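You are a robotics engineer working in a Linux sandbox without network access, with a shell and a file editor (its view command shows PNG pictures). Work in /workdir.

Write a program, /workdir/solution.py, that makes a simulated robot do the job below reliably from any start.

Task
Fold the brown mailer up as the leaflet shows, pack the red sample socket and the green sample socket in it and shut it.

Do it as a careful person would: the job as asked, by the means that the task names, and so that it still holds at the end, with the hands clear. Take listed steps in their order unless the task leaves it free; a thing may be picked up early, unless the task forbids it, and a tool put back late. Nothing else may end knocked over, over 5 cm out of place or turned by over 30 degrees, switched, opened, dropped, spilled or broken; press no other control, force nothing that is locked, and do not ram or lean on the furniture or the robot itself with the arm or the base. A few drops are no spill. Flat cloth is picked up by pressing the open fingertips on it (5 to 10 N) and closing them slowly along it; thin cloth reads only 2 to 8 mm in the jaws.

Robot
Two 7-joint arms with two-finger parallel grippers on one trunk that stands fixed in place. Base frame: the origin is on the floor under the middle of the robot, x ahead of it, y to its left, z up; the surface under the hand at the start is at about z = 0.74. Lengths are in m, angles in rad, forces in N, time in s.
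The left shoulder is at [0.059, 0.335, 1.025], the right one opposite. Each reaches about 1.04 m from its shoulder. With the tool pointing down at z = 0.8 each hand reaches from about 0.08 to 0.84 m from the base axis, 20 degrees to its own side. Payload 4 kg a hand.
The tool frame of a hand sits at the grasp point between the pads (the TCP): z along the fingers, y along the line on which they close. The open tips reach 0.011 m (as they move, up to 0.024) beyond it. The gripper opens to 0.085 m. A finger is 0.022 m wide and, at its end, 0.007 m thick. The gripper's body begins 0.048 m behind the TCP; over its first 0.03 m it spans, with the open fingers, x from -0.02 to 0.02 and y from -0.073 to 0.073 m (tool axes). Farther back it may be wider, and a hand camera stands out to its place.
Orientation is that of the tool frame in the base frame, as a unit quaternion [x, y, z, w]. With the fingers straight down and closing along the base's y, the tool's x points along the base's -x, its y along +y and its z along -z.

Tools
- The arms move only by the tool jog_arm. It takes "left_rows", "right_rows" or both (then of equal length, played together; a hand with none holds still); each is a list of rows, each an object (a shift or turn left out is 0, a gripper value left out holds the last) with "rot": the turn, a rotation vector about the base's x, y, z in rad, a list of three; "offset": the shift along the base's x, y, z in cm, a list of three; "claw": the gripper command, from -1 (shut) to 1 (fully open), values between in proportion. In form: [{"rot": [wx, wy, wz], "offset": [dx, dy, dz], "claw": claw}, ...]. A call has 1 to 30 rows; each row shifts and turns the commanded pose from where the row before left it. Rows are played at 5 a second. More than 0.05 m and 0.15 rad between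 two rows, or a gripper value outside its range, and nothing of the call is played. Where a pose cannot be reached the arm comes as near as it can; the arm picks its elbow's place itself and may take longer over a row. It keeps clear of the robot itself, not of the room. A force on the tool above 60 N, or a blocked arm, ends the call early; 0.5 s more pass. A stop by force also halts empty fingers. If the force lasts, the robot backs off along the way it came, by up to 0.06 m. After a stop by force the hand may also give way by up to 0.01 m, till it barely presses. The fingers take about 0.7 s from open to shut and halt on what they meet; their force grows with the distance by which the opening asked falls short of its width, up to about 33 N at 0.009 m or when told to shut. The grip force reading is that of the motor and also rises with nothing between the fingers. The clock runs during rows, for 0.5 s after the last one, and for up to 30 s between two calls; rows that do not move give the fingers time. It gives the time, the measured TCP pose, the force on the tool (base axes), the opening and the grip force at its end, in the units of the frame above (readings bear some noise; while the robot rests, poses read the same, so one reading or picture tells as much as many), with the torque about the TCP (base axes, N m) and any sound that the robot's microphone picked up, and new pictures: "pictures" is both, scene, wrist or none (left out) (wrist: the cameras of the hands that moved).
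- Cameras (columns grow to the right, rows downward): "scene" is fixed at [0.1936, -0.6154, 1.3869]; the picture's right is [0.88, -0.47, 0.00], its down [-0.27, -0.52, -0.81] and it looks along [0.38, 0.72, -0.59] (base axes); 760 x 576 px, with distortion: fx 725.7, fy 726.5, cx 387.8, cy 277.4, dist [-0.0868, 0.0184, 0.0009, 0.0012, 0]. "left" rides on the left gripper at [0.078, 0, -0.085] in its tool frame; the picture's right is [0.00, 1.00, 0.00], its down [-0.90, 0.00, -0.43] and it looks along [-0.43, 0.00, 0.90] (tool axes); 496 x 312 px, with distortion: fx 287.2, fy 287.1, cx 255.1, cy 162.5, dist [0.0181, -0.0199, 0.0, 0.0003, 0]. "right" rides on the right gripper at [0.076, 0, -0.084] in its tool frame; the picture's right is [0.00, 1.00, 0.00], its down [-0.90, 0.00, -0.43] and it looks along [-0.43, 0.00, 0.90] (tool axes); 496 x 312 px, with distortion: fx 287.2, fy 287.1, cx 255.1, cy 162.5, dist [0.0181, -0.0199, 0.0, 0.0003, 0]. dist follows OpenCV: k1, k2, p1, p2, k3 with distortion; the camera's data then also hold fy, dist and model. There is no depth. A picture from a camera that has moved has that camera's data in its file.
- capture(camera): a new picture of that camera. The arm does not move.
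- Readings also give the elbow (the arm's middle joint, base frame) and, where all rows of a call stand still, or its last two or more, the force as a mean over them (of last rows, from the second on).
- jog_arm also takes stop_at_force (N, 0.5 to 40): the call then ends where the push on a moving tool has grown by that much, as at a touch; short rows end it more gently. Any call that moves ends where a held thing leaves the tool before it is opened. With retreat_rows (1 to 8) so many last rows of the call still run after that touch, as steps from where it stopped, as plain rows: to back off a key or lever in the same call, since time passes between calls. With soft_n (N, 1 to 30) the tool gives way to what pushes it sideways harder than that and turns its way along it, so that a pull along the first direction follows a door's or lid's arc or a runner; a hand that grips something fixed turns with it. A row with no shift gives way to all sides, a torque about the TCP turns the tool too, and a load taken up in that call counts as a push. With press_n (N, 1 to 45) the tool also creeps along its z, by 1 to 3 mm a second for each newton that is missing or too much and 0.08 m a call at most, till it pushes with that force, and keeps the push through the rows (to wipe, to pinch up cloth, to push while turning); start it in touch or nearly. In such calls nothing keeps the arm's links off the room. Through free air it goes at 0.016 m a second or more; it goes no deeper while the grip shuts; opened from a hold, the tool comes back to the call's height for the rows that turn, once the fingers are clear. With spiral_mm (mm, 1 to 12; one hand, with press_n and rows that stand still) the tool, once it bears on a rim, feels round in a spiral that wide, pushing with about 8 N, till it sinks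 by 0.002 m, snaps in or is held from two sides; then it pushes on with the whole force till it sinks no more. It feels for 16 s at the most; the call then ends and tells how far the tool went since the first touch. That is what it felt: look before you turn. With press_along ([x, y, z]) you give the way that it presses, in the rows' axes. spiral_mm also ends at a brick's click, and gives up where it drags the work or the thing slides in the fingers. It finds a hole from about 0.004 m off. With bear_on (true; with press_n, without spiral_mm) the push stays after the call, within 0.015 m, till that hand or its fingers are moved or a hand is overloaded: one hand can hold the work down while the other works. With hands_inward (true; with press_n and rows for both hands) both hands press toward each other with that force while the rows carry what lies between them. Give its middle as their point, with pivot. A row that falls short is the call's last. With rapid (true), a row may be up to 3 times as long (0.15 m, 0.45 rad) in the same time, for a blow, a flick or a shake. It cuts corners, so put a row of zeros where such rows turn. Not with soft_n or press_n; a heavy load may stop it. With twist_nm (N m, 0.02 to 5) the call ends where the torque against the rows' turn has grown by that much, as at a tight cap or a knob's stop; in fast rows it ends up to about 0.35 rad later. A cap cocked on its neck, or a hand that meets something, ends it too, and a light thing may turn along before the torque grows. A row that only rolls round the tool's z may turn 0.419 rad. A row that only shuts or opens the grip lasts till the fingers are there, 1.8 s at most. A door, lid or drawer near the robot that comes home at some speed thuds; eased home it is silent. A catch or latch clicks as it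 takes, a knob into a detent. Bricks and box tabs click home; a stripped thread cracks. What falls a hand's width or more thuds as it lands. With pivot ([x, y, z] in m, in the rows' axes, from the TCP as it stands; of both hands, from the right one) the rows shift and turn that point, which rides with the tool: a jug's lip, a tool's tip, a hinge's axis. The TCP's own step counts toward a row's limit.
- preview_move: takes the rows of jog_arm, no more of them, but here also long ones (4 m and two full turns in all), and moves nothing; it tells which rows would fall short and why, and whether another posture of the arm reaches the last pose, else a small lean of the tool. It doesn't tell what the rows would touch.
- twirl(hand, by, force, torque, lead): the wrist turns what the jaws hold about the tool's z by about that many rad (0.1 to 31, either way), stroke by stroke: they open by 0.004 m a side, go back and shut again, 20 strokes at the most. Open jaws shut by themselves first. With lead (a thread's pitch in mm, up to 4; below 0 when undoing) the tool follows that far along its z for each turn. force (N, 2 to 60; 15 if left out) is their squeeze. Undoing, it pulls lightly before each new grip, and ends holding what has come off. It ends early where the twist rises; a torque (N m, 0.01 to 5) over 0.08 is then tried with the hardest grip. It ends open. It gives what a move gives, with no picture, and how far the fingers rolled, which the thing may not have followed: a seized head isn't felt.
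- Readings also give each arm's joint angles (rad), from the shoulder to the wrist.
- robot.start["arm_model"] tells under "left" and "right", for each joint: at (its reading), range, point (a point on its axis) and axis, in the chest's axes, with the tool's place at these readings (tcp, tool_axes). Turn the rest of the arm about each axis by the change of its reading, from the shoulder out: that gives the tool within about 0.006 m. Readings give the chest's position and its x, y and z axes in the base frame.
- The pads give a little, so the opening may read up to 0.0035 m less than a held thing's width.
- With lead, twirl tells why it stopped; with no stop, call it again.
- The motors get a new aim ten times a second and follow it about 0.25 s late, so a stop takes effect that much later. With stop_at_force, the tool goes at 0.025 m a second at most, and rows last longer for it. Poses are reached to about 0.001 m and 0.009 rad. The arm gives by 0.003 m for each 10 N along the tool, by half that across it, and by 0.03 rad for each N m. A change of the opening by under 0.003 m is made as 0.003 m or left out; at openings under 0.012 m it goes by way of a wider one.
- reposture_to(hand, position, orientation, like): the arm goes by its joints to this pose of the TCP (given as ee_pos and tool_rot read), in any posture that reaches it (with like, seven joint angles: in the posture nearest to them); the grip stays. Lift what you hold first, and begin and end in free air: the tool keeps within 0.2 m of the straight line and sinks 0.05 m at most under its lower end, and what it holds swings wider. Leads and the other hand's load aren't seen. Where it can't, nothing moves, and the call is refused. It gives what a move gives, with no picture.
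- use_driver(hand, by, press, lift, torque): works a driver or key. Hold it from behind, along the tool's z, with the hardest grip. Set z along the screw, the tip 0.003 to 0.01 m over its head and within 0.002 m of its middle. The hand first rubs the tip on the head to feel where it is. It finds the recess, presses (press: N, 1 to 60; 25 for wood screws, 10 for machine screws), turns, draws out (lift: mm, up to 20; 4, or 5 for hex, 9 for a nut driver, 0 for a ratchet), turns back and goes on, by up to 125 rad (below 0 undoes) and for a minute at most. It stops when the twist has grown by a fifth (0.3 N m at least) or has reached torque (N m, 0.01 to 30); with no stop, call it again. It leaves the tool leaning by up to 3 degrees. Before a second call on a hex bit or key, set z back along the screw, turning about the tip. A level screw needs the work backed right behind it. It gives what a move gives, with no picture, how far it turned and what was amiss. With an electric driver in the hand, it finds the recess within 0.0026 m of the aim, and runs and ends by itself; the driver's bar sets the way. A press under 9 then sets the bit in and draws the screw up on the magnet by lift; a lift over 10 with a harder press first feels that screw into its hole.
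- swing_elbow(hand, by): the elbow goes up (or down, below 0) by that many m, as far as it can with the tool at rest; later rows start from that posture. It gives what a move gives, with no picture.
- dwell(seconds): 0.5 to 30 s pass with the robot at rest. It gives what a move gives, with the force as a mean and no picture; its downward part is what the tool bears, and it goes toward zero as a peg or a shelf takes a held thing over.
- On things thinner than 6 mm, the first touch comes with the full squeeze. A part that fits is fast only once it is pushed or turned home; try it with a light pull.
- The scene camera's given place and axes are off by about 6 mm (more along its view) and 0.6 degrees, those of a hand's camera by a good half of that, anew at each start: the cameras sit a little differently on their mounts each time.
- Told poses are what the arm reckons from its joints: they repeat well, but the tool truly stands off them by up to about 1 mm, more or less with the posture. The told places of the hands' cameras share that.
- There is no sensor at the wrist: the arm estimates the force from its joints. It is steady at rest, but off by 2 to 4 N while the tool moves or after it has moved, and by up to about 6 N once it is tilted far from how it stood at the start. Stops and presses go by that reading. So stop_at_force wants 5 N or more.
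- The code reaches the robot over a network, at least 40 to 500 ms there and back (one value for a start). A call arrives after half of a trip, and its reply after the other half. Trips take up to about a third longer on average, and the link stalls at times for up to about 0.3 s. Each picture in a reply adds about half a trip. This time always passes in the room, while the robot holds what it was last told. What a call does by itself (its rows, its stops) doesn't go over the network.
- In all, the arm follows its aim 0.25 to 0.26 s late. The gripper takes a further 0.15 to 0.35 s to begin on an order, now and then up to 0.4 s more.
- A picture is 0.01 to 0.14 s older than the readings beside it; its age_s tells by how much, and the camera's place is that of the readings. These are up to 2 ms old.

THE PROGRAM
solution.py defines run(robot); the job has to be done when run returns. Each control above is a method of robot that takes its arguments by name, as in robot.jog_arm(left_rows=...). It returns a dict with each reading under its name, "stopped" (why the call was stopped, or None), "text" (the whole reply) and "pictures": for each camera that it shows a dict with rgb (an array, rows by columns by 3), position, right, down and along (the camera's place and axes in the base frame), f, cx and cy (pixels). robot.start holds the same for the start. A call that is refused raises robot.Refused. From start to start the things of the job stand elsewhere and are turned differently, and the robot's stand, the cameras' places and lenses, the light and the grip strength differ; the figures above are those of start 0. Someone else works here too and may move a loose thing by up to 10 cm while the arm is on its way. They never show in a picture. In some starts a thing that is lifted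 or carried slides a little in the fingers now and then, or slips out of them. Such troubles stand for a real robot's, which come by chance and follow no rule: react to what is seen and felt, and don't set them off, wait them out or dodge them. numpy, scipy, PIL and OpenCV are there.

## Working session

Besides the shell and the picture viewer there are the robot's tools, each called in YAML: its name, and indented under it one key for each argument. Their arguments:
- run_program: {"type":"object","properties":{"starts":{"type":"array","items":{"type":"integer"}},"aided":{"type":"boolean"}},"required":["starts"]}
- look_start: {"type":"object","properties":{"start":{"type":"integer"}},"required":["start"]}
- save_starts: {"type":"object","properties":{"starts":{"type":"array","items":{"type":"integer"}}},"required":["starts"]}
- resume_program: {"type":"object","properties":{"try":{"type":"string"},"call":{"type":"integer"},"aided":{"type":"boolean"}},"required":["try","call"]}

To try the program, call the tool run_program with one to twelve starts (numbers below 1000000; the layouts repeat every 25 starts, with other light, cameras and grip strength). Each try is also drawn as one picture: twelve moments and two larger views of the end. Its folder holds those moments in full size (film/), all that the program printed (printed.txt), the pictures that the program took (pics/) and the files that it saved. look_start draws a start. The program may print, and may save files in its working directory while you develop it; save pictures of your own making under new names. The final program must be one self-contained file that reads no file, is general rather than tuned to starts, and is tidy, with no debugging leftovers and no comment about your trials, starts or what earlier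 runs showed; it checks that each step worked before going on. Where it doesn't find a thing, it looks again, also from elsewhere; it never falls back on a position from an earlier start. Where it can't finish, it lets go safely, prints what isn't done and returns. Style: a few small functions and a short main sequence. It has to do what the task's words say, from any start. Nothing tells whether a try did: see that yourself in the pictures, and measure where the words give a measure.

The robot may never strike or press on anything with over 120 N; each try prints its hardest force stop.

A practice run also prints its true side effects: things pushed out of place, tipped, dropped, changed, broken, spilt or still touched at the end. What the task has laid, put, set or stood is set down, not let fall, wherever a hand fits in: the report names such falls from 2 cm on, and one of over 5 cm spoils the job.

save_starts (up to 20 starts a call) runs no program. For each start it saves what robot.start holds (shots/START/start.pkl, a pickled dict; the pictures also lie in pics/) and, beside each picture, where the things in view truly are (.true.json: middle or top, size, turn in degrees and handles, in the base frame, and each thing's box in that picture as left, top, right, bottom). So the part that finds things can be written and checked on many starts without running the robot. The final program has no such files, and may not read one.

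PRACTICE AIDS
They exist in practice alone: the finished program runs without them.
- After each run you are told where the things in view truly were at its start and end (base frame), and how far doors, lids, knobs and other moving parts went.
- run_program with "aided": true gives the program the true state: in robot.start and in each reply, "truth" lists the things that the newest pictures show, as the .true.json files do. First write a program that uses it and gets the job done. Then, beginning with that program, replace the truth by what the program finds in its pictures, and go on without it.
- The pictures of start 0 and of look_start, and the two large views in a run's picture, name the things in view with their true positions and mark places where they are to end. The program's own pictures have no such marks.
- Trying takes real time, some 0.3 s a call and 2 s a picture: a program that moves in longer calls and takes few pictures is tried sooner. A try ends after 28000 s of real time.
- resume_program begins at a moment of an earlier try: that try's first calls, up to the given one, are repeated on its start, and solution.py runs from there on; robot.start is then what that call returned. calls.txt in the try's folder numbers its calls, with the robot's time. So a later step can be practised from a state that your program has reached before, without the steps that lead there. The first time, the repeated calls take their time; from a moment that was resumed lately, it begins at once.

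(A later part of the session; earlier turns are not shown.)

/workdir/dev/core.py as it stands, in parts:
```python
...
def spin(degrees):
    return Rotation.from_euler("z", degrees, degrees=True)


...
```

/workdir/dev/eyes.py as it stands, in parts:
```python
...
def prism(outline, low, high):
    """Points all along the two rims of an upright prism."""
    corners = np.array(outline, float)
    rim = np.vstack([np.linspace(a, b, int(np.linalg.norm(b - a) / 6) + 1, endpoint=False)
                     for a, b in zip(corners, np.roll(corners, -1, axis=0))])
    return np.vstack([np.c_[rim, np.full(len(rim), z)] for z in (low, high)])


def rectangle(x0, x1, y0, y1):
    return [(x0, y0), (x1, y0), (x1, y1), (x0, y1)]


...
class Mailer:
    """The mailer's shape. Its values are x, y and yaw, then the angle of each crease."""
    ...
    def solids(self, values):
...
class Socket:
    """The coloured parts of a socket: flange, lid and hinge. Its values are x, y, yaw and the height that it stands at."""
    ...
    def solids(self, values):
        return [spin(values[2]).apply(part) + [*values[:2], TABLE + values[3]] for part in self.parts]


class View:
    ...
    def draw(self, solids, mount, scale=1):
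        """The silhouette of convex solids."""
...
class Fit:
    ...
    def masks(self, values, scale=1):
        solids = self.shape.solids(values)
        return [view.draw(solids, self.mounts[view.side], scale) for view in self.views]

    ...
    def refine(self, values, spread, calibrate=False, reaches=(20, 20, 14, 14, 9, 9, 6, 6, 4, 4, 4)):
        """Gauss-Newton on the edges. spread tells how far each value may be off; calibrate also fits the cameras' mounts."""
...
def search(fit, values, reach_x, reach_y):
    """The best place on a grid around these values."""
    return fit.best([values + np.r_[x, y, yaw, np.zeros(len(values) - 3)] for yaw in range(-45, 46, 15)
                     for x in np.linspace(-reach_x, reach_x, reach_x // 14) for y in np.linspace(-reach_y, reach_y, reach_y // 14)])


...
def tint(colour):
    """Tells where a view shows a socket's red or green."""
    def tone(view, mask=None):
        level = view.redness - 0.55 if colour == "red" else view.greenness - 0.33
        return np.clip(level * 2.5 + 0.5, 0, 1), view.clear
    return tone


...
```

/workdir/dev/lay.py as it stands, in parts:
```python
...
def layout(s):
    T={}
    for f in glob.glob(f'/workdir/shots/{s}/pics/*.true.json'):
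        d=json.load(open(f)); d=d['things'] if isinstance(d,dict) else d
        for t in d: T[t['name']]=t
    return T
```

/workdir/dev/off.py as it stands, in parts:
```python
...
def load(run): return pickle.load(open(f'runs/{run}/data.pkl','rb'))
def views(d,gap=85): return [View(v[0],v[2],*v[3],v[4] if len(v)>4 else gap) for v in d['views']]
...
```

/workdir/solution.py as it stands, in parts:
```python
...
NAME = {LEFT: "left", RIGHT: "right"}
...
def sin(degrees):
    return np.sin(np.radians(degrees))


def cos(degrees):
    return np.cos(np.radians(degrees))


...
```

```bash
cd /workdir; cat dev/eyes.py; cat dev/off.py; cat /tmp/p3.py
```

```text
# ---------------------------------------------------------------- seeing

TABLE = 740.0


def prism(outline, low, high):
    """Points all along the two rims of an upright prism."""
    corners = np.array(outline, float)
    rim = np.vstack([np.linspace(a, b, int(np.linalg.norm(b - a) / 6) + 1, endpoint=False)
                     for a, b in zip(corners, np.roll(corners, -1, axis=0))])
    return np.vstack([np.c_[rim, np.full(len(rim), z)] for z in (low, high)])


def rectangle(x0, x1, y0, y1):
    return [(x0, y0), (x1, y0), (x1, y1), (x0, y1)]


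def mailer_panels():
    """For each panel of the flat mailer: its parent, a point on its crease, the crease's axis and its outline."""
    tuck = [(228, 77.5), (270, 77.5), (284, 71.6), (290, 57.5)]
    ear = [(57.5, 90), (120.5, 90), (119, 114), (105, 139.5), (57.5, 139.5)]
    wing = [(126, 82), (127, 91), (137, 114), (152, 132), (170, 142), (200, 142), (221, 82)]
    panels = {"front": ("floor", (-54, 0), Y, rectangle(-123, -54, -90, 90)),
              "back": ("floor", (54, 0), -Y, rectangle(54, 123, -90, 90)),
              "lid": ("back", (123, 0), -Y, rectangle(123, 228, -82, 82)),
              "flap": ("lid", (228, 0), -Y, tuck + [(x, -y) for x, y in tuck[::-1]])}
    for side in NAME:
        for name, parent, crease, outline in (
                ("front ear", "front", 90, [(-x, y) for x, y in ear]), ("back ear", "back", 90, ear),
                ("wing", "lid", 82, wing), ("outer", "floor", 93.3, rectangle(-55, 55, 93.3, 162.3)),
                ("top", ("outer", side), 162.3, rectangle(-51, 51, 162.3, 169.1)),
                ("inner", ("top", side), 169.1, rectangle(-49, 49, 169.1, 237.3))):
            panels[name, side] = (parent, (0, side * crease), side * X, [(x, side * y) for x, y in outline])
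    return panels


class Mailer:
    """The mailer's shape. Its values are x, y and yaw, then the angle of each crease."""

    panels = mailer_panels()
    points = {name: prism(panel[3], 0, 3) for name, panel in panels.items()}
    floor = prism(rectangle(-54, 54, -93.3, 93.3), 0, 3)
    index = {name: 3 + i for i, name in enumerate(panels)}

    def solids(self, values):
        frames = {"floor": (spin(values[2]).as_matrix(), np.array([*values[:2], TABLE]))}
        solids = [self.floor @ frames["floor"][0].T + frames["floor"][1]]
        for (name, (parent, crease, axis, _)), angle in zip(self.panels.items(), values[3:]):
            turn, shift = frames[parent]
            folded = turn @ cv2.Rodrigues(axis * np.radians(angle))[0]
            frames[name] = folded, shift + (turn - folded) @ [*crease, 1.5]
            solids.append(self.points[name] @ folded.T + frames[name][1])
        return solids


class Socket:
    """The coloured parts of a socket: flange, lid and hinge. Its values are x, y, yaw and the height that it stands at."""

    parts = [prism([(x * a, y * b) for x, y, pair in ((1, 1, 1), (-1, 1, -1), (-1, -1, 1), (1, -1, -1))
                    for a, b in ((25, 22), (22, 25))[::pair]], 38, 43),
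             prism([(22 * cos(a), 22 * sin(a)) for a in range(0, 360, 20)], 44, 55),
             prism(rectangle(15, 28.5, -11.5, 11.5), 44, 55)]

    def solids(self, values):
        return [spin(values[2]).apply(part) + [*values[:2], TABLE + values[3]] for part in self.parts]


class View:
    """A picture from a hand's camera, free of distortion, with the fingers left out."""

    def __init__(self, side, picture, tcp, tool, gap):
        self.side = side
        self.position = np.array(picture["position"]) * 1000
        self.axes = np.array([picture["right"], picture["down"], picture["along"]])
        self.lens = np.array([[picture["f"], 0, picture["cx"]], [0, picture["fy"], picture["cy"]], [0, 0, 1]])
        rgb = cv2.undistort(np.ascontiguousarray(picture["rgb"]), self.lens, np.array(picture["dist"], float))
        red, green, blue = np.log(cv2.GaussianBlur(rgb.astype(np.float32), (0, 0), 0.7) + 2).transpose(2, 0, 1)
        self.warmth, self.redness, self.greenness = red - blue, red - np.maximum(green, blue), green - np.maximum(red, blue)
        tip = finger_length(gap)
        fingers = [tcp + tool.apply(np.vstack([prism(rectangle(-15, 15, gap / 2 - 5, gap / 2 + 15), tip - 40, tip + 4),
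                                               prism(rectangle(-20, 20, gap / 2 - 5, 70), -50, -45)]) * [1, way, 1])
                   for way in (1, -1)]
        self.clear = np.pad(self.draw(fingers, np.zeros(6))[3:-3, 3:-3] == 0, 3)
        hue = cv2.GaussianBlur(red - green - 0.35 * self.warmth, (0, 0), 1.2)
        gaudy = (np.abs(hue - np.median(hue[self.clear])) > 0.1).astype(np.uint8)
        self.plain = self.clear & (cv2.dilate(gaudy, np.ones((3, 3))) == 0)

    def project(self, points, mount):
        """mount is how far the camera sits off its told place (mm) and axes (degrees)."""
        local = ((points - self.position) @ self.axes.T - mount[:3]) @ cv2.Rodrigues(np.radians(mount[3:]))[0]
        return local[:, :2] / np.maximum(local[:, 2:], 10) * self.lens.diagonal()[:2] + self.lens[:2, 2]

    def on_level(self, column, row, z, mount):
        """The point at this height that a pixel shows, and its depth."""
        ray = cv2.Rodrigues(np.radians(mount[3:]))[0] @ np.linalg.solve(self.lens, [column, row, 1]) @ self.axes
        eye = self.position + mount[:3] @ self.axes
        depth = (z - eye[2]) / ray[2]
        return eye + depth * ray, depth

    def draw(self, solids, mount, scale=1):
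        """The silhouette of convex solids."""
        mask = np.zeros([round(size * scale) for size in self.warmth.shape], np.uint8)
        pixels = (((self.project(np.vstack(solids), mount) + 0.5) * scale - 0.5) * 8).astype(np.int32)
        for outline in np.split(pixels, np.cumsum([len(solid) for solid in solids])[:-1]):
            cv2.fillConvexPoly(mask, cv2.convexHull(outline), 1, shift=3)
        return mask


def sample(image, points):
    points = points.astype(np.float32).reshape(len(points), -1, 2)
    return cv2.remap(image.astype(np.float32), points[..., 0], points[..., 1], cv2.INTER_LINEAR)


class Fit:
    """Matches a shape's silhouette to where some views show its colour.

    colour(view, mask) gives an image from 0 (not that colour) to 1 and the pixels that count."""

    def __init__(self, shape, views, colour, mounts):
        self.shape, self.views, self.colour, self.mounts = shape, views, colour, mounts

    def masks(self, values, scale=1):
        solids = self.shape.solids(values)
        return [view.draw(solids, self.mounts[view.side], scale) for view in self.views]

    def best(self, candidates, near=None, scale=0.25):
        """The candidate whose silhouettes correlate best with the colour."""
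        targets = []
        for view, mask in zip(self.views, self.masks(near) if near is not None else [None] * len(self.views)):
            tone, valid = (cv2.resize(np.float32(image), None, fx=scale, fy=scale, interpolation=cv2.INTER_AREA)
                           for image in self.colour(view, mask))
            targets.append((valid > 0.5, tone[valid > 0.5] - tone[valid > 0.5].mean()))

        def score(values):
            shown = [(mask[valid], tone) for mask, (valid, tone) in zip(self.masks(values, scale), targets)]
            spread = sum(mask.sum() * (1 - mask.mean()) for mask, _ in shown)
            return sum(tone @ mask for mask, tone in shown) / np.sqrt(spread + 1)

        return max(candidates, key=score)

    def edges(self, view, solids, reach):
        """The points that lie on the silhouette, their normals, and by how many pixels the colour reaches beyond them."""
        mount = self.mounts[view.side]
        mask = cv2.morphologyEx(view.draw(solids, mount, 2), cv2.MORPH_CLOSE, np.ones((5, 5)))
        mask = cv2.resize(np.float32(mask), view.warmth.shape[::-1], interpolation=cv2.INTER_AREA)
        tone, valid = self.colour(view, mask > 0.5)
        soft = cv2.GaussianBlur(mask, (0, 0), 1.5)
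        pixels = view.project(np.vstack(solids), mount)
        normals = -np.hstack([sample(slope, pixels) for slope in np.gradient(soft)[::-1]])
        steep = np.linalg.norm(normals, axis=1)
        chosen = np.flatnonzero((steep > 0.15) & (sample(soft, pixels)[:, 0] < 0.72) & (sample(valid, pixels)[:, 0] > 0.9))
        normals = normals[chosen] / steep[chosen, None]
        across = pixels[chosen, None] + np.arange(-reach, reach + 1)[:, None] * normals[:, None]
        return chosen, normals, sample((tone - mask) * valid, across).sum(axis=1) if len(chosen) else np.zeros(0)

    def refine(self, values, spread, calibrate=False, reaches=(20, 20, 14, 14, 9, 9, 6, 6, 4, 4, 4)):
        """Gauss-Newton on the edges. spread tells how far each value may be off; calibrate also fits the cameras' mounts."""
        free = np.flatnonzero(spread)
        spread = np.r_[spread[free], 0.5, np.tile(np.repeat([3.0, 0.4], 3), 2) * (1 if calibrate else 1e-6)]
        values, change = np.array(values, float), np.zeros(len(spread))
        for reach in reaches:
            solids = self.shape.solids(values)
            points = np.vstack(solids)
            nudged = [np.vstack(self.shape.solids(values + 0.01 * unit)) for unit in np.eye(len(values))[free]]
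            matrix, vector = np.diag(spread ** -2), -change * spread ** -2
            for view in self.views:
                chosen, normals, offsets = self.edges(view, solids, reach)
                mount = self.mounts[view.side]
                here = view.project(points[chosen], mount)
                moved = [view.project(other[chosen], mount) for other in nudged] + [here + 0.01 * normals]
                moved += [view.project(points[chosen], mount + 0.01 * unit) if side == view.side else here
                          for side in NAME for unit in np.eye(6)]
                slopes = ((np.array(moved) - here) * normals).sum(axis=2) / 0.01
                offsets = offsets - change[len(free)]
                weights = 1 / (1 + (offsets * 5 / reach) ** 2) / (reach / 3) ** 2
                matrix += slopes * weights @ slopes.T
                vector += slopes @ (weights * offsets)
            step = np.linalg.solve(matrix, vector)
            change += step
            values[free] += step[:len(free)]
            for side, part in zip(NAME, step[-12:].reshape(2, 6)):
                self.mounts[side] = self.mounts[side] + part
        return values

    def misfit(self, values):
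        """The share of the silhouette that the colour contradicts, slivers aside."""
        wrong, area = 0, 1
        for view, mask in zip(self.views, self.masks(values)):
            tone, valid = self.colour(view, mask)
            near = cv2.dilate(mask, np.ones((25, 25))) & valid
            wrong += cv2.morphologyEx(((tone > 0.5) != mask) & near, cv2.MORPH_OPEN, np.ones((4, 4))).sum()
            area += (mask & valid).sum()
        return wrong / area if area > 300 else 1.0


def card(view, mask):
    """Card is warmer in colour than the table. The two levels are read inside and around the silhouette, if there is one."""
    low, high = np.percentile(view.warmth[view.plain], [20, 95])
    if mask is not None:
        inside = (cv2.erode(np.uint8(mask), np.ones((7, 7))) > 0) & view.plain
        around = (cv2.dilate(np.uint8(mask), np.ones((41, 41))) > cv2.dilate(np.uint8(mask), np.ones((7, 7)))) & view.plain
        if min(inside.sum(), around.sum()) > 300:
            low = np.median(view.warmth[around])
            high = max(np.percentile(view.warmth[inside], 35), low + 0.2)
    return np.clip((view.warmth - (low + high) / 2) / (high - low) * 1.4 + 0.5, 0, 1), view.plain


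def varied(values, name, angles):
    """The mailer's values with one crease at each of these angles."""
    return [np.where(np.arange(len(values)) == Mailer.index[name], angle, values) for angle in angles]


def search(fit, values, reach_x, reach_y):
    """The best place on a grid around these values."""
    return fit.best([values + np.r_[x, y, yaw, np.zeros(len(values) - 3)] for yaw in range(-45, 46, 15)
                     for x in np.linspace(-reach_x, reach_x, reach_x // 14) for y in np.linspace(-reach_y, reach_y, reach_y // 14)])


def follow(fit, values, expected):
    """Fits the mailer after a step that should have brought some creases to the expected angles."""
    values, spread = values.copy(), np.r_[30, 30, 15, np.full(len(values) - 3, 3.0)]
    for name, angle in expected.items():
        values[Mailer.index[name]], spread[Mailer.index[name]] = angle, 12
    guess = values.copy()
    values = fit.refine(values, spread)
    for attempt in range(3):
        if attempt == 1:
            values = search(fit, guess, 126, 126)
        before = values
        for name in (Mailer.panels if attempt else expected):
            values = fit.best([values] + varied(values, name, range(0, 101, 10)), values, 0.5)
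        if attempt or np.any(values != before):
            values = fit.refine(values, spread * (3 if attempt else 1))
        if fit.misfit(values) < 0.01:
            break
    return values


def tint(colour):
    """Tells where a view shows a socket's red or green."""
    def tone(view, mask=None):
        level = view.redness - 0.55 if colour == "red" else view.greenness - 0.33
        return np.clip(level * 2.5 + 0.5, 0, 1), view.clear
    return tone


def spot(views, mounts, colour):
    """Where the largest round patch of this colour and of a socket's size lies, or None."""
    found = []
    for view in views:
        tone, valid = tint(colour)(view)
        depth = cv2.distanceTransform(np.uint8(binary_fill_holes(tone > 0.5) & valid), cv2.DIST_L2, 5)
        peaks = (depth == cv2.dilate(depth, np.ones((31, 31)))) & (depth > 6)
        for row, column in np.argwhere(peaks):
            point, distance = view.on_level(column, row, TABLE + 48, mounts[view.side])
            radius = depth[row, column] * distance / view.lens[0, 0]
            if 15 < radius < 32 and distance < 700:
                found.append((radius, *point))
    return np.array(max(found)[1:]) if found else None
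"""offline helpers for perception"""
import pickle,sys,os,time; os.chdir('/workdir')
for f in('core','eyes'): exec(open(f'dev/{f}.py').read())
np.set_printoptions(suppress=True,precision=1,linewidth=220)
TN={'front':'front wall','back':'back wall','lid':'lid','flap':'tuck flap'}
for sd in NAME:
    for k,n in(('front ear','front ear'),('back ear','back ear'),('wing','lid wing'),('outer','outer wall'),('top','wall top'),('inner','inner wall')): TN[k,sd]=NAME[sd]+' '+n
def sh(k): return k if isinstance(k,str) else 'RL'[k[1]>0]+k[0].replace('front ear','fe').replace('back ear','be')
def load(run): return pickle.load(open(f'runs/{run}/data.pkl','rb'))
def views(d,gap=85): return [View(v[0],v[2],*v[3],v[4] if len(v)>4 else gap) for v in d['views']]
def overlay(fit,values,d,mode='rgb'):
    out=[]
    for v,m,raw in zip(fit.views,fit.masks(values),d['views']):
        if mode=='rgb': im=cv2.undistort(np.ascontiguousarray(raw[2]['rgb'][:,:,::-1]),v.lens,np.array(raw[2]['dist'],float))
        else:
            t,ok=fit.colour(v,m); im=np.repeat((t*200+30).astype(np.uint8)[...,None],3,2); im[~ok]=(120,60,0)
        cv2.drawContours(im,cv2.findContours(m,cv2.RETR_LIST,cv2.CHAIN_APPROX_NONE)[0],-1,(0,0,255),1); out.append(im)
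    return np.hstack(out)
def save(rows,s=.8): cv2.imwrite('v/a.png',cv2.resize(np.vstack(rows),None,fx=s,fy=s,interpolation=cv2.INTER_AREA))
def EXP(tag):
    sd=LEFT if tag.endswith(('left','L')) else RIGHT
    if tag=='front': return {'front':78}
    if tag=='back1': return {'back':42}
    if tag=='back2': return {'back':78}
    if tag.startswith('ears'): return {('front ear',sd):84,('back ear',sd):84}
    if tag.startswith('raise'): return {('outer',sd):39,('inner',sd):9}
    if tag.startswith('lock'): return {('outer',sd):90,('top',sd):90,('inner',sd):90,'front':87,'back':87,('front ear',sd):90,('back ear',sd):90}
    if tag=='flap': return {'flap':46}
    if tag.startswith('wing'): return {('wing',sd):95}
    if tag=='lid': return {'lid':91,'flap':88}
    return {}
def report(d,v,fit):
    e=v[:3]-[*d['origin'][:2],d['yaw']]; t=''
    for k,i in Mailer.index.items():
        tr=dict.get(d['angles'],TN[k])
        if tr is not None and abs(tr-v[i])>3: t+=f' {sh(k)}={v[i]:.0f}/{tr:.0f}'
        elif tr is None and k in EXP(d['tag']): t+=f' {sh(k)}={v[i]:.0f}/?'
    return f"{d['tag']:10s} {e} mis {fit.misfit(v):.3f}{t}"
exec(open('/workdir/dev/off.py').read())
from scipy.optimize import minimize
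D=load('037_start8'); M={sd:np.zeros(6) for sd in NAME}; fit=Fit(Mailer(),views(D[0]),card,M)
sp=np.r_[50,50,20,np.zeros(16)]; v=fit.refine(fit.refine(search(fit,np.r_[410,50,np.zeros(17)],154,210),sp),sp,True,(9,6,6,4,4,4,3,3))
def parts(p):
    h,z0,z1,r,z2,hx,hy,hz0,hz1,lx=p
    return [prism([(x*a,y*b) for x,y,pair in((1,1,1),(-1,1,-1),(-1,-1,1),(1,-1,-1)) for a,b in((h,h-3),(h-3,h))[::pair]],z0,z1),prism([(lx+r*cos(a),r*sin(a)) for a in range(0,360,20)],z1,z2),prism(rectangle(15,hx,-hy,hy),hz0,hz1)]
cases=[]
for d in D:
    for c in('red','green'):
        if d['tag'] in('socket '+c,'flat','slide'):
            t=d['angles'][c+' sample socket']; vs=views(d,80 if len(d['views'])==1 else 85); p=spot(vs,M,c)
            f=Fit(Socket(),vs,tint(c),M); w=f.best([np.r_[p[:2],a,0] for a in range(0,360,10)],None,.5); w=f.refine(w,np.r_[10,10,20,0],False,(9,6,6,4,4))
            w=min((f.refine(w+[0,0,a,0],np.r_[10,10,20,0],False,(6,4,4)) for a in(0,90,180,270)),key=lambda w:sum(np.abs((f.colour(v)[0]-m)*v.clear).sum() for v,m in zip(f.views,f.masks(w))))
            e=spin(-w[2]).apply(np.r_[w[:2]-np.array(t['centre'][:2])*1000,0])
            print(d['tag'],c,'spot',p[:2]-np.array(t['centre'][:2])*1000,'fit',e[:2],(w[2]-t['yaw']-90+180)%360-180,'%.3f'%f.misfit(w))
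            if d['tag']!='slide': cases.append((f,w,d))
def cost(p):
    Socket.parts=parts(p); c=0
    for f,w,d in cases:
        for v in f.views:
            m=cv2.resize(np.float32(v.draw(f.shape.solids(w),M[v.side],3)),v.warmth.shape[::-1],interpolation=cv2.INTER_AREA)
            c+=np.abs((f.colour(v)[0]-m)*v.clear).sum()
    return c
p=np.array([25,38,43,22,55,28.5,11.5,44,55,0.])
for it in range(3):
    for rep in range(3):
        for i in range(len(p)): p=min((p+np.eye(len(p))[i]*s for s in(-1.5,-.5,0,.5,1.5)),key=cost)
    print(p,cost(p)); cases=[(f,f.refine(w,np.r_[10,10,20,0],False,(4,4,3)),d) for f,w,d in cases]
for f,w,d in cases:
    c='red' if abs(w[1]-226)<30 else 'green'; t=d['angles'][c+' sample socket']; print(spin(-w[2]).apply(np.r_[w[:2]-np.array(t['centre'][:2])*1000,0])[:2],end=' ')
save([np.hstack([overlay(f,w,d)[50:220,170:330] for f,w,d in cases if len(f.views)==1][::2])],3)
```

```bash
cd /workdir; cat dev/x.py; cat dev/dbg.py dev/mk.sh dev/lg.sh dev/sum.sh dev/e.py
```

```text
class Angles(dict):
    def __missing__(s, k):
        say('UNSEEN', k); return 100
ANG = Angles()
def read_truth(h):
    for t in h.state.get('truth', []):
        if t['name'].startswith('brown mailer ') and 'now' in t: ANG[t['name'][13:]] = t['now']
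        if 'sample socket' in t['name']: ANG[t['name']] = t
DATA = []
def look(h, tag, both=True):
    first = {s: 10 if h.tip(s)[3] > -75 else -165 for s in NAME}
    for k in list(ANG):
        if 'socket' not in k: del ANG[k]
    h.move({s: [at(y=max(h.tip(s)[1], 170), z=max(h.tip(s)[2], 130)), at(-10, 160, 230, first[s], 0, 0, OPEN)] for s in NAME})
    got = []
    for k in range(2 if both else 1):
        if k: h.move({s: [at(turn=-155 - first[s])] for s in NAME})
        for s in NAME:
            snap(h, NAME[s]); read_truth(h); true_frame(h)
            if 'sim' not in globals(): got.append((s, h.tip(s)[3], h.state['pictures'][NAME[s]], h.measured(s)))
    DATA.append(dict(tag=tag, views=got, angles=dict(ANG), origin=h.origin.copy(), yaw=h.yaw))
    say('LOOK', tag, h.origin, h.yaw, ' '.join(f'{short(k)}={v:.0f}' for k, v in sorted(ANG.items()) if not isinstance(v, dict) and abs(v) > 3))
def ensure(h, tag, step, done, tries=3):
    for attempt in range(min(tries, 2)):
        h.heard = ''
        try: step(attempt)
        except Failed as e:
            say('STOPPED', tag, e, h.state['text'][-420:-120].replace('\n', ' | ')); h.back_off()
        look(h, tag)
        if done(): return
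        say('RETRY', tag)
    raise Failed(tag)
def true_socket(h, colour):
    t = ANG[colour + ' sample socket']
    p = spin(-h.yaw).apply(np.array(t['centre']) * 1000 - h.origin)
    return p[0], p[1], t['yaw'] + 90 - h.yaw
def pack(h, colour):
    x, y, direction = true_socket(h, colour)
    side = 1 if y > 0 else -1
    for k in range(2):
        turn = (side * direction + 185) % 180 - 185
        h.move({side: [at(x, abs(y), 230 if k == 0 else 130, turn, 8 * cos(turn), 8 * sin(turn), 80), at(z=130)]})
        snap(h, NAME[side]); read_truth(h)
        if 'sim' not in globals(): DATA.append(dict(tag='socket ' + colour, views=[(side, turn, h.state['pictures'][NAME[side]], h.measured(side))], angles=dict(ANG), origin=h.origin.copy(), yaw=h.yaw))
        x, y, direction = true_socket(h, colour)
    h.move({side: [at(z=70), at(z=31, step=15)]})
    h.move({side: [at(gap=38), at(), at()]})
    h.move({side: [at(z=45, step=10), at(z=125, step=30)]})
    h.move({side: [at(-5, 200, 125, -180, -8, 0, step=30), at(2, 36, step=30), at(z=46, step=20)]})
    h.move({side: [at(z=30, step=5)]}, stop_at_force=8)
    h.move({side: [at(gap=60), at(), at(z=125, step=20)]})
def span(h, side, x, y):
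    return np.linalg.norm((h.origin + spin(h.yaw).apply([x, side * y, 0]) - SHOULDER * [1, side, 1])[:2])
def walls(h):
    h.ready(); look(h, 'flat')
    side = max(NAME, key=lambda s: span(h, s, -134, 25))
    short_by = 205 - (h.origin + spin(h.yaw).apply([-123, side * 25, 0]))[0]
    if short_by > 5: nudge(h, -side, short_by); look(h, 'nudged')
    ensure(h, 'front', lambda k: fold_front_wall(h, side, 2 * k), lambda: ANG['front wall'] > 68)
    crowded = lambda s: min(np.hypot(p[0] - 230, s * p[1] - 106) for p in (true_socket(h, c) for c in ('red', 'green'))) < 75
    side = min(NAME, key=lambda s: (crowded(s), span(h, s, 225, 106)))
    ensure(h, 'back1', lambda k: raise_back_wall(h, side, 2 * k), lambda: ANG['back wall'] > 35)
    ensure(h, 'back2', lambda k: crease_back_wall(h, side), lambda: ANG['back wall'] > 68)
def ears(h):
    place = best_place(h, [np.array(ANG[c + ' sample socket']['centre']) * 1000 for c in ('red', 'green')])
    if place != (*h.origin[:2], h.yaw): slide_box(h, max(NAME, key=lambda s: span(h, s, -54, 10)), *place); look(h, 'placed')
    for s in NAME: ensure(h, 'ears' + NAME[s], lambda k: fold_ears(h, s), lambda: min(ANG[NAME[s] + ' front ear'], ANG[NAME[s] + ' back ear']) > 70)
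def sides(h):
    for s in (RIGHT, LEFT): ensure(h, 'raise' + NAME[s], lambda k: raise_side_wall(h, s, 2 * k), lambda: ANG[NAME[s] + ' outer wall'] > 30)
    ensure(h, 'lockL', lambda k: lock_first_side(h, LEFT, 39), lambda: 'click' in h.heard)
    ensure(h, 'lockR', lambda k: lock_second_side(h, RIGHT, 35), lambda: 'click' in h.heard)
def packing(h):
    for c in ('red', 'green'): ensure(h, c, lambda k: pack(h, c), lambda: abs(true_socket(h, c)[1]) < 60 and abs(true_socket(h, c)[0]) < 30)
def shutting(h):
    ensure(h, 'slide', lambda k: slide_box(h, RIGHT, max(h.origin[0], 420), np.clip(h.origin[1], -100, 100), 0), lambda: abs(h.yaw) < 6)
    side = LEFT if h.origin[1] < 0 else RIGHT
    ensure(h, 'flap', lambda k: fold_flap(h, side), lambda: ANG['tuck flap'] > 30)
    for s in NAME: ensure(h, 'wing' + NAME[s], lambda k: fold_wing(h, s), lambda: ANG[NAME[s] + ' lid wing'] > 87)
    ensure(h, 'lid', lambda k: shut_lid(h, RIGHT), lambda: ANG['lid'] > 83, 1)


# ---- development only ----
import pickle
np.set_printoptions(suppress=True, precision=1, linewidth=200)
LOG = open('log.txt', 'w'); KEEP = []; FILM = []; NCALL = [0]; VIEW = [(200, 30)]
def say(*a): print(*a, file=LOG, flush=True)
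def truth(h, name):
    for t in h.state.get('truth', []):
        if t['name'] == name: return t
def true_frame(h):
    t = truth(h, 'brown mailer')
    if t: h.origin[:2] = np.array(t['centre'][:2]) * 1000; h.yaw = (t['yaw'] + 180) % 180 - 90
def short(n): return n.replace('left ', 'L').replace('right ', 'R').replace(' wall', '').replace('lid wing','wing').replace('front ear','fe').replace('back ear','be').replace('tuck ','').replace(' ', '')
def show(h, tag, sides=(), snap=False):
    t = f"#{NCALL[0]} {tag} t={h.state['clock']:.0f}"
    for s in sides:
        t += f" {NAME[s][0]}({','.join('%.0f' % v for v in h.tip(s)[:3])}) F({','.join('%.0f' % v for v in h.force(s))})"
        if 'sim' not in globals(): t += ' j%.0f,%.0f' % tuple(np.degrees(h.state[NAME[s] + '_joint angles'][5:]))
        if abs(h.opening(s) - h.gap[s]) > 2: t += f" o{h.opening(s):.1f}"
    for x in sorted(h.state.get('truth', []), key=lambda x: x['name']):
        n = x['name']
        if n == 'brown mailer':
            d = spin(-h.yaw).apply(np.array(x['centre']) * 1000 - h.origin)
            t += f" M({d[0]:.0f},{d[1]:.0f},{d[2]:.0f}|{(x['yaw'] + 180 - h.yaw) % 180 - 90:.0f},{x['tilt']})"
        elif n.startswith('brown mailer') and 'now' in x and abs(x['now'] - LAST.get(n, 0)) > 1.9:
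            t += f" {short(n[13:])}={x['now']:.0f}"; LAST[n] = x['now']
    extra = [l for l in h.state['text'].split('\n') if l and not l.startswith(('clock', 'stops so far', 'left_', 'right_', 'chest', 'left joints', 'right joints'))]
    t += ' ' + ' | '.join(extra)[:200]
    if 'sim' in globals():
        t += ' ' + h.robot.contacts()
        if snap: FILM.append(h.robot.draw(*VIEW[0])); cv2.putText(FILM[-1], tag, (4, 16), 0, .5, (0, 0, 255), 1)
    say(t)
LAST = {}
_move, _wait, _note = Hands.move, Hands.wait, Hands.note
def note(h, reply):
    NCALL[0] += 1; _note(h, reply)

def move(h, paths, **k):
    import sys; f = sys._getframe(1)
    try: return _move(h, paths, **k)
    finally: show(h, f'{f.f_code.co_name[5:13]}', paths, True)
def wait(h, s): _wait(h, s); show(h, 'wait')
Hands.move, Hands.wait, Hands.note = move, wait, note
#!/bin/bash
# mk.sh 'statements' -> solution.py (development build, aided)
cd /workdir
{ cat dev/core.py dev/steps.py dev/dbg.py dev/x.py dev/e.py; cat <<F
def locate(h): true_frame(h)
def snap(h,*cams):
    for c in cams: h.note(h.robot.capture(camera=c))
def run(robot):
    h=Hands(robot); locate(h)
    try: exec('''$1''',dict(globals(),h=h))
    except Failed as e: say('FAILED',e)
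    finally: pickle.dump(DATA,open('data.pkl','wb'))
F
} > solution.py
cut -c1-${1:-200} $(ls -d /workdir/runs/* | tail -1)/log.txt
#!/bin/bash
# summary of all starts of the last run
n=$(ls -d /workdir/runs/* | tail -1 | sed 's/.*runs\///; s/_.*//'); n=${1:-$n}
for d in /workdir/runs/${n}_*; do echo "== $d"; grep -E "^(LOOK|STOPPED|RETRY|FAILED|UNSEEN|NOTE)|out of reach|stopped|heard" $d/log.txt | sed 's/ 740\.\]/]/; s/approached as far as the arm can//' | cut -c1-${2:-260}; done
```

```bash
cd /workdir; python3 - <<'E'
exec(open('/workdir/dev/off.py').read())
D=load('037_start8')
for d in D:
    print(d['tag'],len(d['views']),[ (v[0],round(v[1])) for v in d['views']])
print(D[0]['angles']['red sample socket']); print(D[-1]['angles'].get('red sample socket'))
ims=[]
for d in D:
    if d['tag'].startswith('socket'):
        ims.append(d['views'][0][2]['rgb'][:,:,::-1])
cv2.imwrite('v/a.png',cv2.resize(np.vstack([np.hstack(ims[:2]),np.hstack(ims[2:4])]),None,fx=1.4,fy=1.4,interpolation=cv2.INTER_CUBIC))
E
cat dev/lay.py; python3 dev/lay.py | head -30
```

```text
flat 4 [(1, -165), (-1, -165), (1, 10), (-1, 10)]
front 4 [(1, 9), (-1, -164), (1, -165), (-1, 10)]
back1 4 [(1, -165), (-1, -165), (1, 10), (-1, 10)]
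back2 4 [(1, -165), (-1, -165), (1, 10), (-1, 9)]
earsleft 4 [(1, -166), (-1, 10), (1, 10), (-1, -165)]
earsright 4 [(1, 9), (-1, -165), (1, -165), (-1, 10)]
raiseright 4 [(1, 10), (-1, -165), (1, -165), (-1, 10)]
raiseleft 4 [(1, -165), (-1, 10), (1, 10), (-1, -165)]
lockL 4 [(1, -166), (-1, 11), (1, 10), (-1, -165)]
lockR 4 [(1, -165), (-1, -165), (1, 10), (-1, 10)]
socket red 1 [(1, -47)]
socket red 1 [(1, -47)]
red 4 [(1, -165), (-1, 10), (1, 10), (-1, -165)]
socket green 1 [(-1, -81)]
socket green 1 [(-1, -81)]
green 4 [(1, 10), (-1, -165), (1, -165), (-1, 10)]
socket green 1 [(-1, -81)]
socket green 1 [(-1, -81)]
green 4 [(1, -165), (-1, -165), (1, 10), (-1, 10)]
slide 4 [(1, 10), (-1, 10), (1, -165), (-1, -165)]
flap 4 [(1, 10), (-1, -165), (1, -165), (-1, 10)]
wingleft 4 [(1, -165), (-1, 10), (1, 10), (-1, -165)]
wingright 4 [(1, 10), (-1, -165), (1, -165), (-1, 10)]
lid 4 [(1, 10), (-1, -165), (1, -165), (-1, 10)]
{'name': 'red sample socket', 'centre': [0.67, 0.226, 0.768], 'size': [0.05, 0.064, 0.056], 'yaw': 45.0, 'tilt': 0, 'foot_top_z': [0.74, 0.796]}
{'name': 'red sample socket', 'centre': [0.515, 0.043, 0.771], 'size': [0.05, 0.064, 0.056], 'yaw': -90.0, 'tilt': 0, 'foot_top_z': [0.743, 0.799]}
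import json,glob,numpy as np
def layout(s):
    T={}
    for f in glob.glob(f'/workdir/shots/{s}/pics/*.true.json'):
        d=json.load(open(f)); d=d['things'] if isinstance(d,dict) else d
        for t in d: T[t['name']]=t
    return T
```

View /workdir/v/a.png

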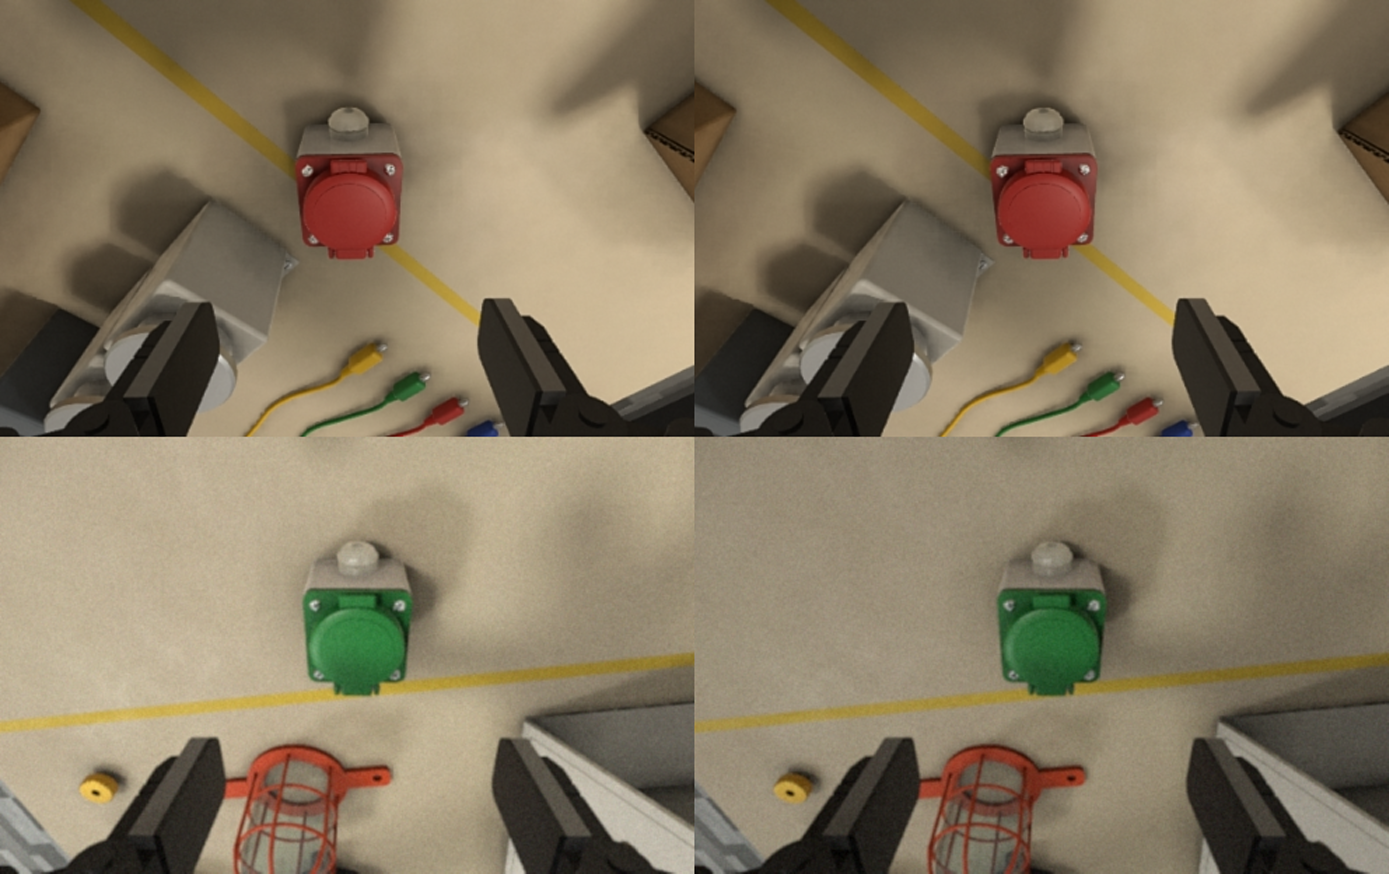

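```bash
cd /workdir; cat > /tmp/p3.py <<'E'
exec(open('/workdir/dev/off.py').read())
def parts(p):
    h,z0,z1,r,z2,hx,hy,hz0,hz1,lx,off=p
    return [prism([(x*a,y*b) for x,y,pair in((1,1,1),(-1,1,-1),(-1,-1,1),(1,-1,-1)) for a,b in((h,h-3),(h-3,h))[::pair]],z0,z1),prism([(lx+r*cos(a),r*sin(a)) for a in range(0,360,20)],z1,z2),prism(rectangle(15,hx,-hy,hy),hz0,hz1)]
cases=[]
for run in ('037_start8','037_start14','037_start18','037_start23'):
    D=load(run); M={sd:np.zeros(6) for sd in NAME}; fit=Fit(Mailer(),views(D[0]),card,M)
    sp=np.r_[50,50,20,np.zeros(16)]; v=fit.refine(fit.refine(search(fit,np.r_[410,50,np.zeros(17)],154,210),sp),sp,True,(9,6,6,4,4,4,3,3))
    print(run,v[:3]-[*D[0]['origin'][:2],D[0]['yaw']],M)
    for d in D:
        for c in('red','green'):
            if d['tag'] in('socket '+c,'flat') and c+' sample socket' in d['angles']:
                t=d['angles'][c+' sample socket']; vs=views(d,80 if len(d['views'])==1 else 85)
                w=np.r_[np.array(t['centre'][:2])*1000+3.5*np.array([cos(t['yaw']+90),sin(t['yaw']+90)]),t['yaw']+90,0]
                f=Fit(Socket(),vs,tint(c),M); keep=[v for v,m in zip(vs,f.masks(w)) if (m&v.clear).sum()>400 and (m&v.clear).sum()>.97*m.sum()]
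                if keep: cases.append((Fit(Socket(),keep,tint(c),M),w,w.copy(),d['tag'],c)); print(d['tag'],c,len(keep))
def cost(p):
    Socket.parts=parts(p); c=0
    for f,w,*_ in cases:
        for v,tone in zip(f.views,f.tones):
            m=cv2.resize(np.float32(v.draw(f.shape.solids(w),f.mounts[v.side],3)),v.warmth.shape[::-1],interpolation=cv2.INTER_AREA)
            c+=np.abs((tone-m)*v.clear).sum()
    return c
for f,*_ in cases: f.tones=[np.maximum(f.colour(v)[0],cv2.erode(np.float32(binary_fill_holes(f.colour(v)[0]>.5)),np.ones((3,3)))) for v in f.views]
p=np.array([25,38,43,22,55,28.5,11.5,44,55,0.,3.5])
for it in range(4):
    Socket.parts=parts(p)
    cases=[(f,f.refine(w,np.r_[10,10,20,0],False,(6,4,4,3)),*r) for f,w,*r in cases]
    for rep in range(2):
        for i in range(len(p)-1): p=min((p+np.eye(len(p))[i]*s for s in(-1.5,-.5,0,.5,1.5)),key=cost)
    print(p,cost(p))
for f,w,w0,tag,c in cases: print(tag,c,spin(-w0[2]).apply(np.r_[w[:2]-w0[:2],0])[:2],round(w[2]-w0[2],1))
pickle.dump(p,open('/tmp/sock.pkl','wb'))
E
time python3 /tmp/p3.py
```

```text
037_start8 [-1.1  1.4 -0.1] {1: array([ 4.7, -2.2, -2.6,  0.1, -0.1,  0.9]), -1: array([-0.1, -1. ,  0.7,  0.4, -0.1,  0.2])}
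flat red 1
flat green 1
socket red red 1
socket red red 1
socket green green 1
socket green green 1
socket green green 1
socket green green 1
037_start14 [-0.4 -1.1 -0.6] {1: array([1.9, 0.5, 7.3, 0.1, 0.1, 0.1]), -1: array([-0.8,  1.7, -2.5, -0.2,  0. , -0.3])}
037_start18 [-0.5  1.5 -0.3] {1: array([-0.9,  0.9,  3.6, -0.1,  0.1,  0.3]), -1: array([-4.4, -2.5, -3.8,  0.3, -0.1,  0.1])}
037_start23 [ 0.4 -0.3  0.4] {1: array([-0.1,  3.3, -4.7,  0. ,  0.2,  0.1]), -1: array([ 1.7,  1.4,  0.1, -0. ,  0.1,  0.1])}
flat red 1
flat green 1
[24.  40.  45.  21.  53.5 26.5 10.5 42.  53.   1.5  3.5] 4021.4153
[24.  40.  45.  21.  53.5 26.5 10.5 43.5 53.   1.5  3.5] 3769.8738
[24.  40.  45.  21.  53.5 26.5 10.5 44.  53.   1.5  3.5] 3777.386
[24.  39.5 45.  21.  53.5 26.5 10.5 45.  53.   1.5  3.5] 3775.0557
flat red [ 1. -2.] 0.1
flat green [ 2.4 -0.7] -3.0
socket red red [ 4. -0.] 0.4
socket red red [ 4.4 -0.2] 0.2
socket green green [ 2.5 -1.9] -0.8
socket green green [ 2.5 -1.9] -0.7
socket green green [ 2.2 -1.7] -0.1
socket green green [ 2.3 -2. ] 0.0
flat red [ 3.2 -5.2] 0.6
flat green [ 4.8 -0.4] 0.6
real	0m12.368s
user	0m13.648s
sys	0m1.339s
```

```bash
cd /workdir
python3 - <<'E'
exec(open('/workdir/dev/off.py').read()); exec(open('/workdir/dev/lay.py').read())
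names={}
for s in range(25):
    T=layout(s); m=T['brown mailer']; o=np.array(m['centre'])*1000; yaw=(m['yaw']+180)%180-90
    out=f"{s:2d} ({o[0]:.0f},{o[1]:.0f},{yaw:.0f})"
    oth={k:t for k,t in T.items() if 'mailer' not in k and 'centre' in t and 'size' in t}
    for k,t in oth.items(): names.setdefault(k,[]).append((t['size'],t['foot_top_z'][1]))
    def dist(p,t):
        q=np.abs(spin(-t.get('yaw',0)).apply(p-np.array(t['centre'])*1000))[:2]-np.array(t['size'][:2])*500
        return np.linalg.norm(np.maximum(q,0))
    for c in('red','green'):
        t=T.get(c+' sample socket')
        if not t: out+=' | ?'; continue
        p=np.array(t['centre'])*1000; q=spin(-yaw).apply(p-o)
        near=sorted((dist(p,u),k,u['foot_top_z'][1]*1000-740) for k,u in oth.items() if k!=c+' sample socket' and u['foot_top_z'][1]>.765)[0]
        out+=f" | {c[0]} ({q[0]:.0f},{q[1]:.0f}) d{(t['yaw']+90-yaw+180)%360-180:.0f} {near[1][:14]} {near[0]:.0f} h{near[2]:.0f}"
    print(out)
for k,v in names.items(): print(k,len(v),v[0])
E
```

```text
 0 (390,28,1) | r (137,225) d20 green sample s 445 h56 | g (221,-252) d-56 red sample soc 454 h56
 1 (349,32,-7) | r (239,234) d-52 green sample s 412 h56 | g (270,-216) d39 caged glass 107 h108
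 2 (396,13,-11) | r (201,299) d68 green sample s 457 h56 | g (210,-198) d-116 caged glass 85 h108
 3 (367,206,22) | r (273,103) d173 green sample s 475 h56 | g (-20,-321) d13 red sample soc 479 h56
 4 (327,96,-4) | r (109,224) d-95 green sample s 419 h56 | g (154,-224) d-161 red sample soc 415 h56
 5 (395,37,4) | r (143,225) d-66 green sample s 426 h56 | g (115,-239) d68 caged glass 113 h108
 6 (465,51,4) | r (220,186) d-132 green sample s 451 h56 | g (225,-305) d-54 caged glass 102 h108
 7 (419,-62,-12) | r (123,236) d30 green sample s 397 h56 | g (270,-165) d8 caged glass 170 h108
 8 (507,11,0) | r (163,215) d135 green sample s 439 h56 | g (122,-255) d-97 new bulb 331 h78
 9 (451,112,-15) | r (106,249) d167 green sample s 429 h56 | g (243,-192) d109 red sample soc 424 h56
10 (467,-87,2) | r (134,237) d-17 green sample s 442 h56 | g (265,-226) d62 red sample soc 444 h56
11 (325,25,11) | r (312,151) d-153 green sample s 437 h56 | g (149,-298) d-146 caged glass 125 h108
12 (447,80,-8) | r (88,244) d141 green sample s 454 h56 | g (242,-225) d128 new bulb 361 h78
13 (484,-17,-30) | r (56,276) d39 green sample s 439 h56 | g (225,-173) d-109 red sample soc 446 h56
14 (432,62,-28) | r (248,221) d-138 green sample s 377 h56 | g (305,-181) d19 caged glass 119 h108
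15 (436,19,-15) | r (111,280) d35 green sample s 495 h56 | g (194,-234) d-168 caged glass 99 h108
16 (449,-38,-4) | r (125,305) d-113 green sample s 479 h56 | g (167,-211) d-138 red sample soc 478 h56
17 (404,-44,-10) | r (128,329) d-163 green sample s 486 h56 | g (290,-170) d-125 caged glass 120 h108
18 (303,88,-11) | r (112,288) d178 green sample s 434 h56 | g (305,-144) d89 lantern leafle 88 h265
19 (415,22,4) | r (247,129) d-109 green sample s 440 h56 | g (102,-326) d90 caged glass 60 h108
20 (399,31,0) | r (226,282) d-150 green sample s 507 h56 | g (165,-254) d-99 caged glass 83 h108
21 (488,-19,14) | r (326,228) d90 green sample s 472 h56 | g (128,-238) d-2 caged glass 94 h108
22 (336,31,-16) | r (160,312) d-147 green sample s 477 h56 | g (296,-184) d-95 caged glass 115 h108
23 (493,-79,15) | r (224,259) d91 green sample s 423 h56 | g (175,-200) d-42 new bulb 399 h78
24 (410,29,24) | r (348,115) d-38 green sample s 425 h56 | g (116,-289) d89 caged glass 84 h108
red sample socket 25 ([0.05, 0.064, 0.056], 0.796)
green sample socket 25 ([0.05, 0.064, 0.056], 0.796)
yellow plug 16 ([0.013, 0.013, 0.05], 0.753)
green plug 18 ([0.013, 0.013, 0.05], 0.753)
caged glass 15 ([0.144, 0.078, 0.108], 0.848)
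red plug 9 ([0.013, 0.013, 0.05], 0.753)
thumb nut 4 ([0.025, 0.024, 0.014], 0.754)
blackened bulb 4 ([0.045, 0.045, 0.074], 0.818)
new bulb 5 ([0.045, 0.045, 0.074], 0.818)
bulb holder 3 ([0.11, 0.048, 0.02], 0.76)
scrap tray 3 ([0.1, 0.13, 0.035], 0.775)
blue plug 3 ([0.013, 0.013, 0.05], 0.753)
lantern leaflet 1 ([0.42, 0.193, 0.265], 1.005)
```

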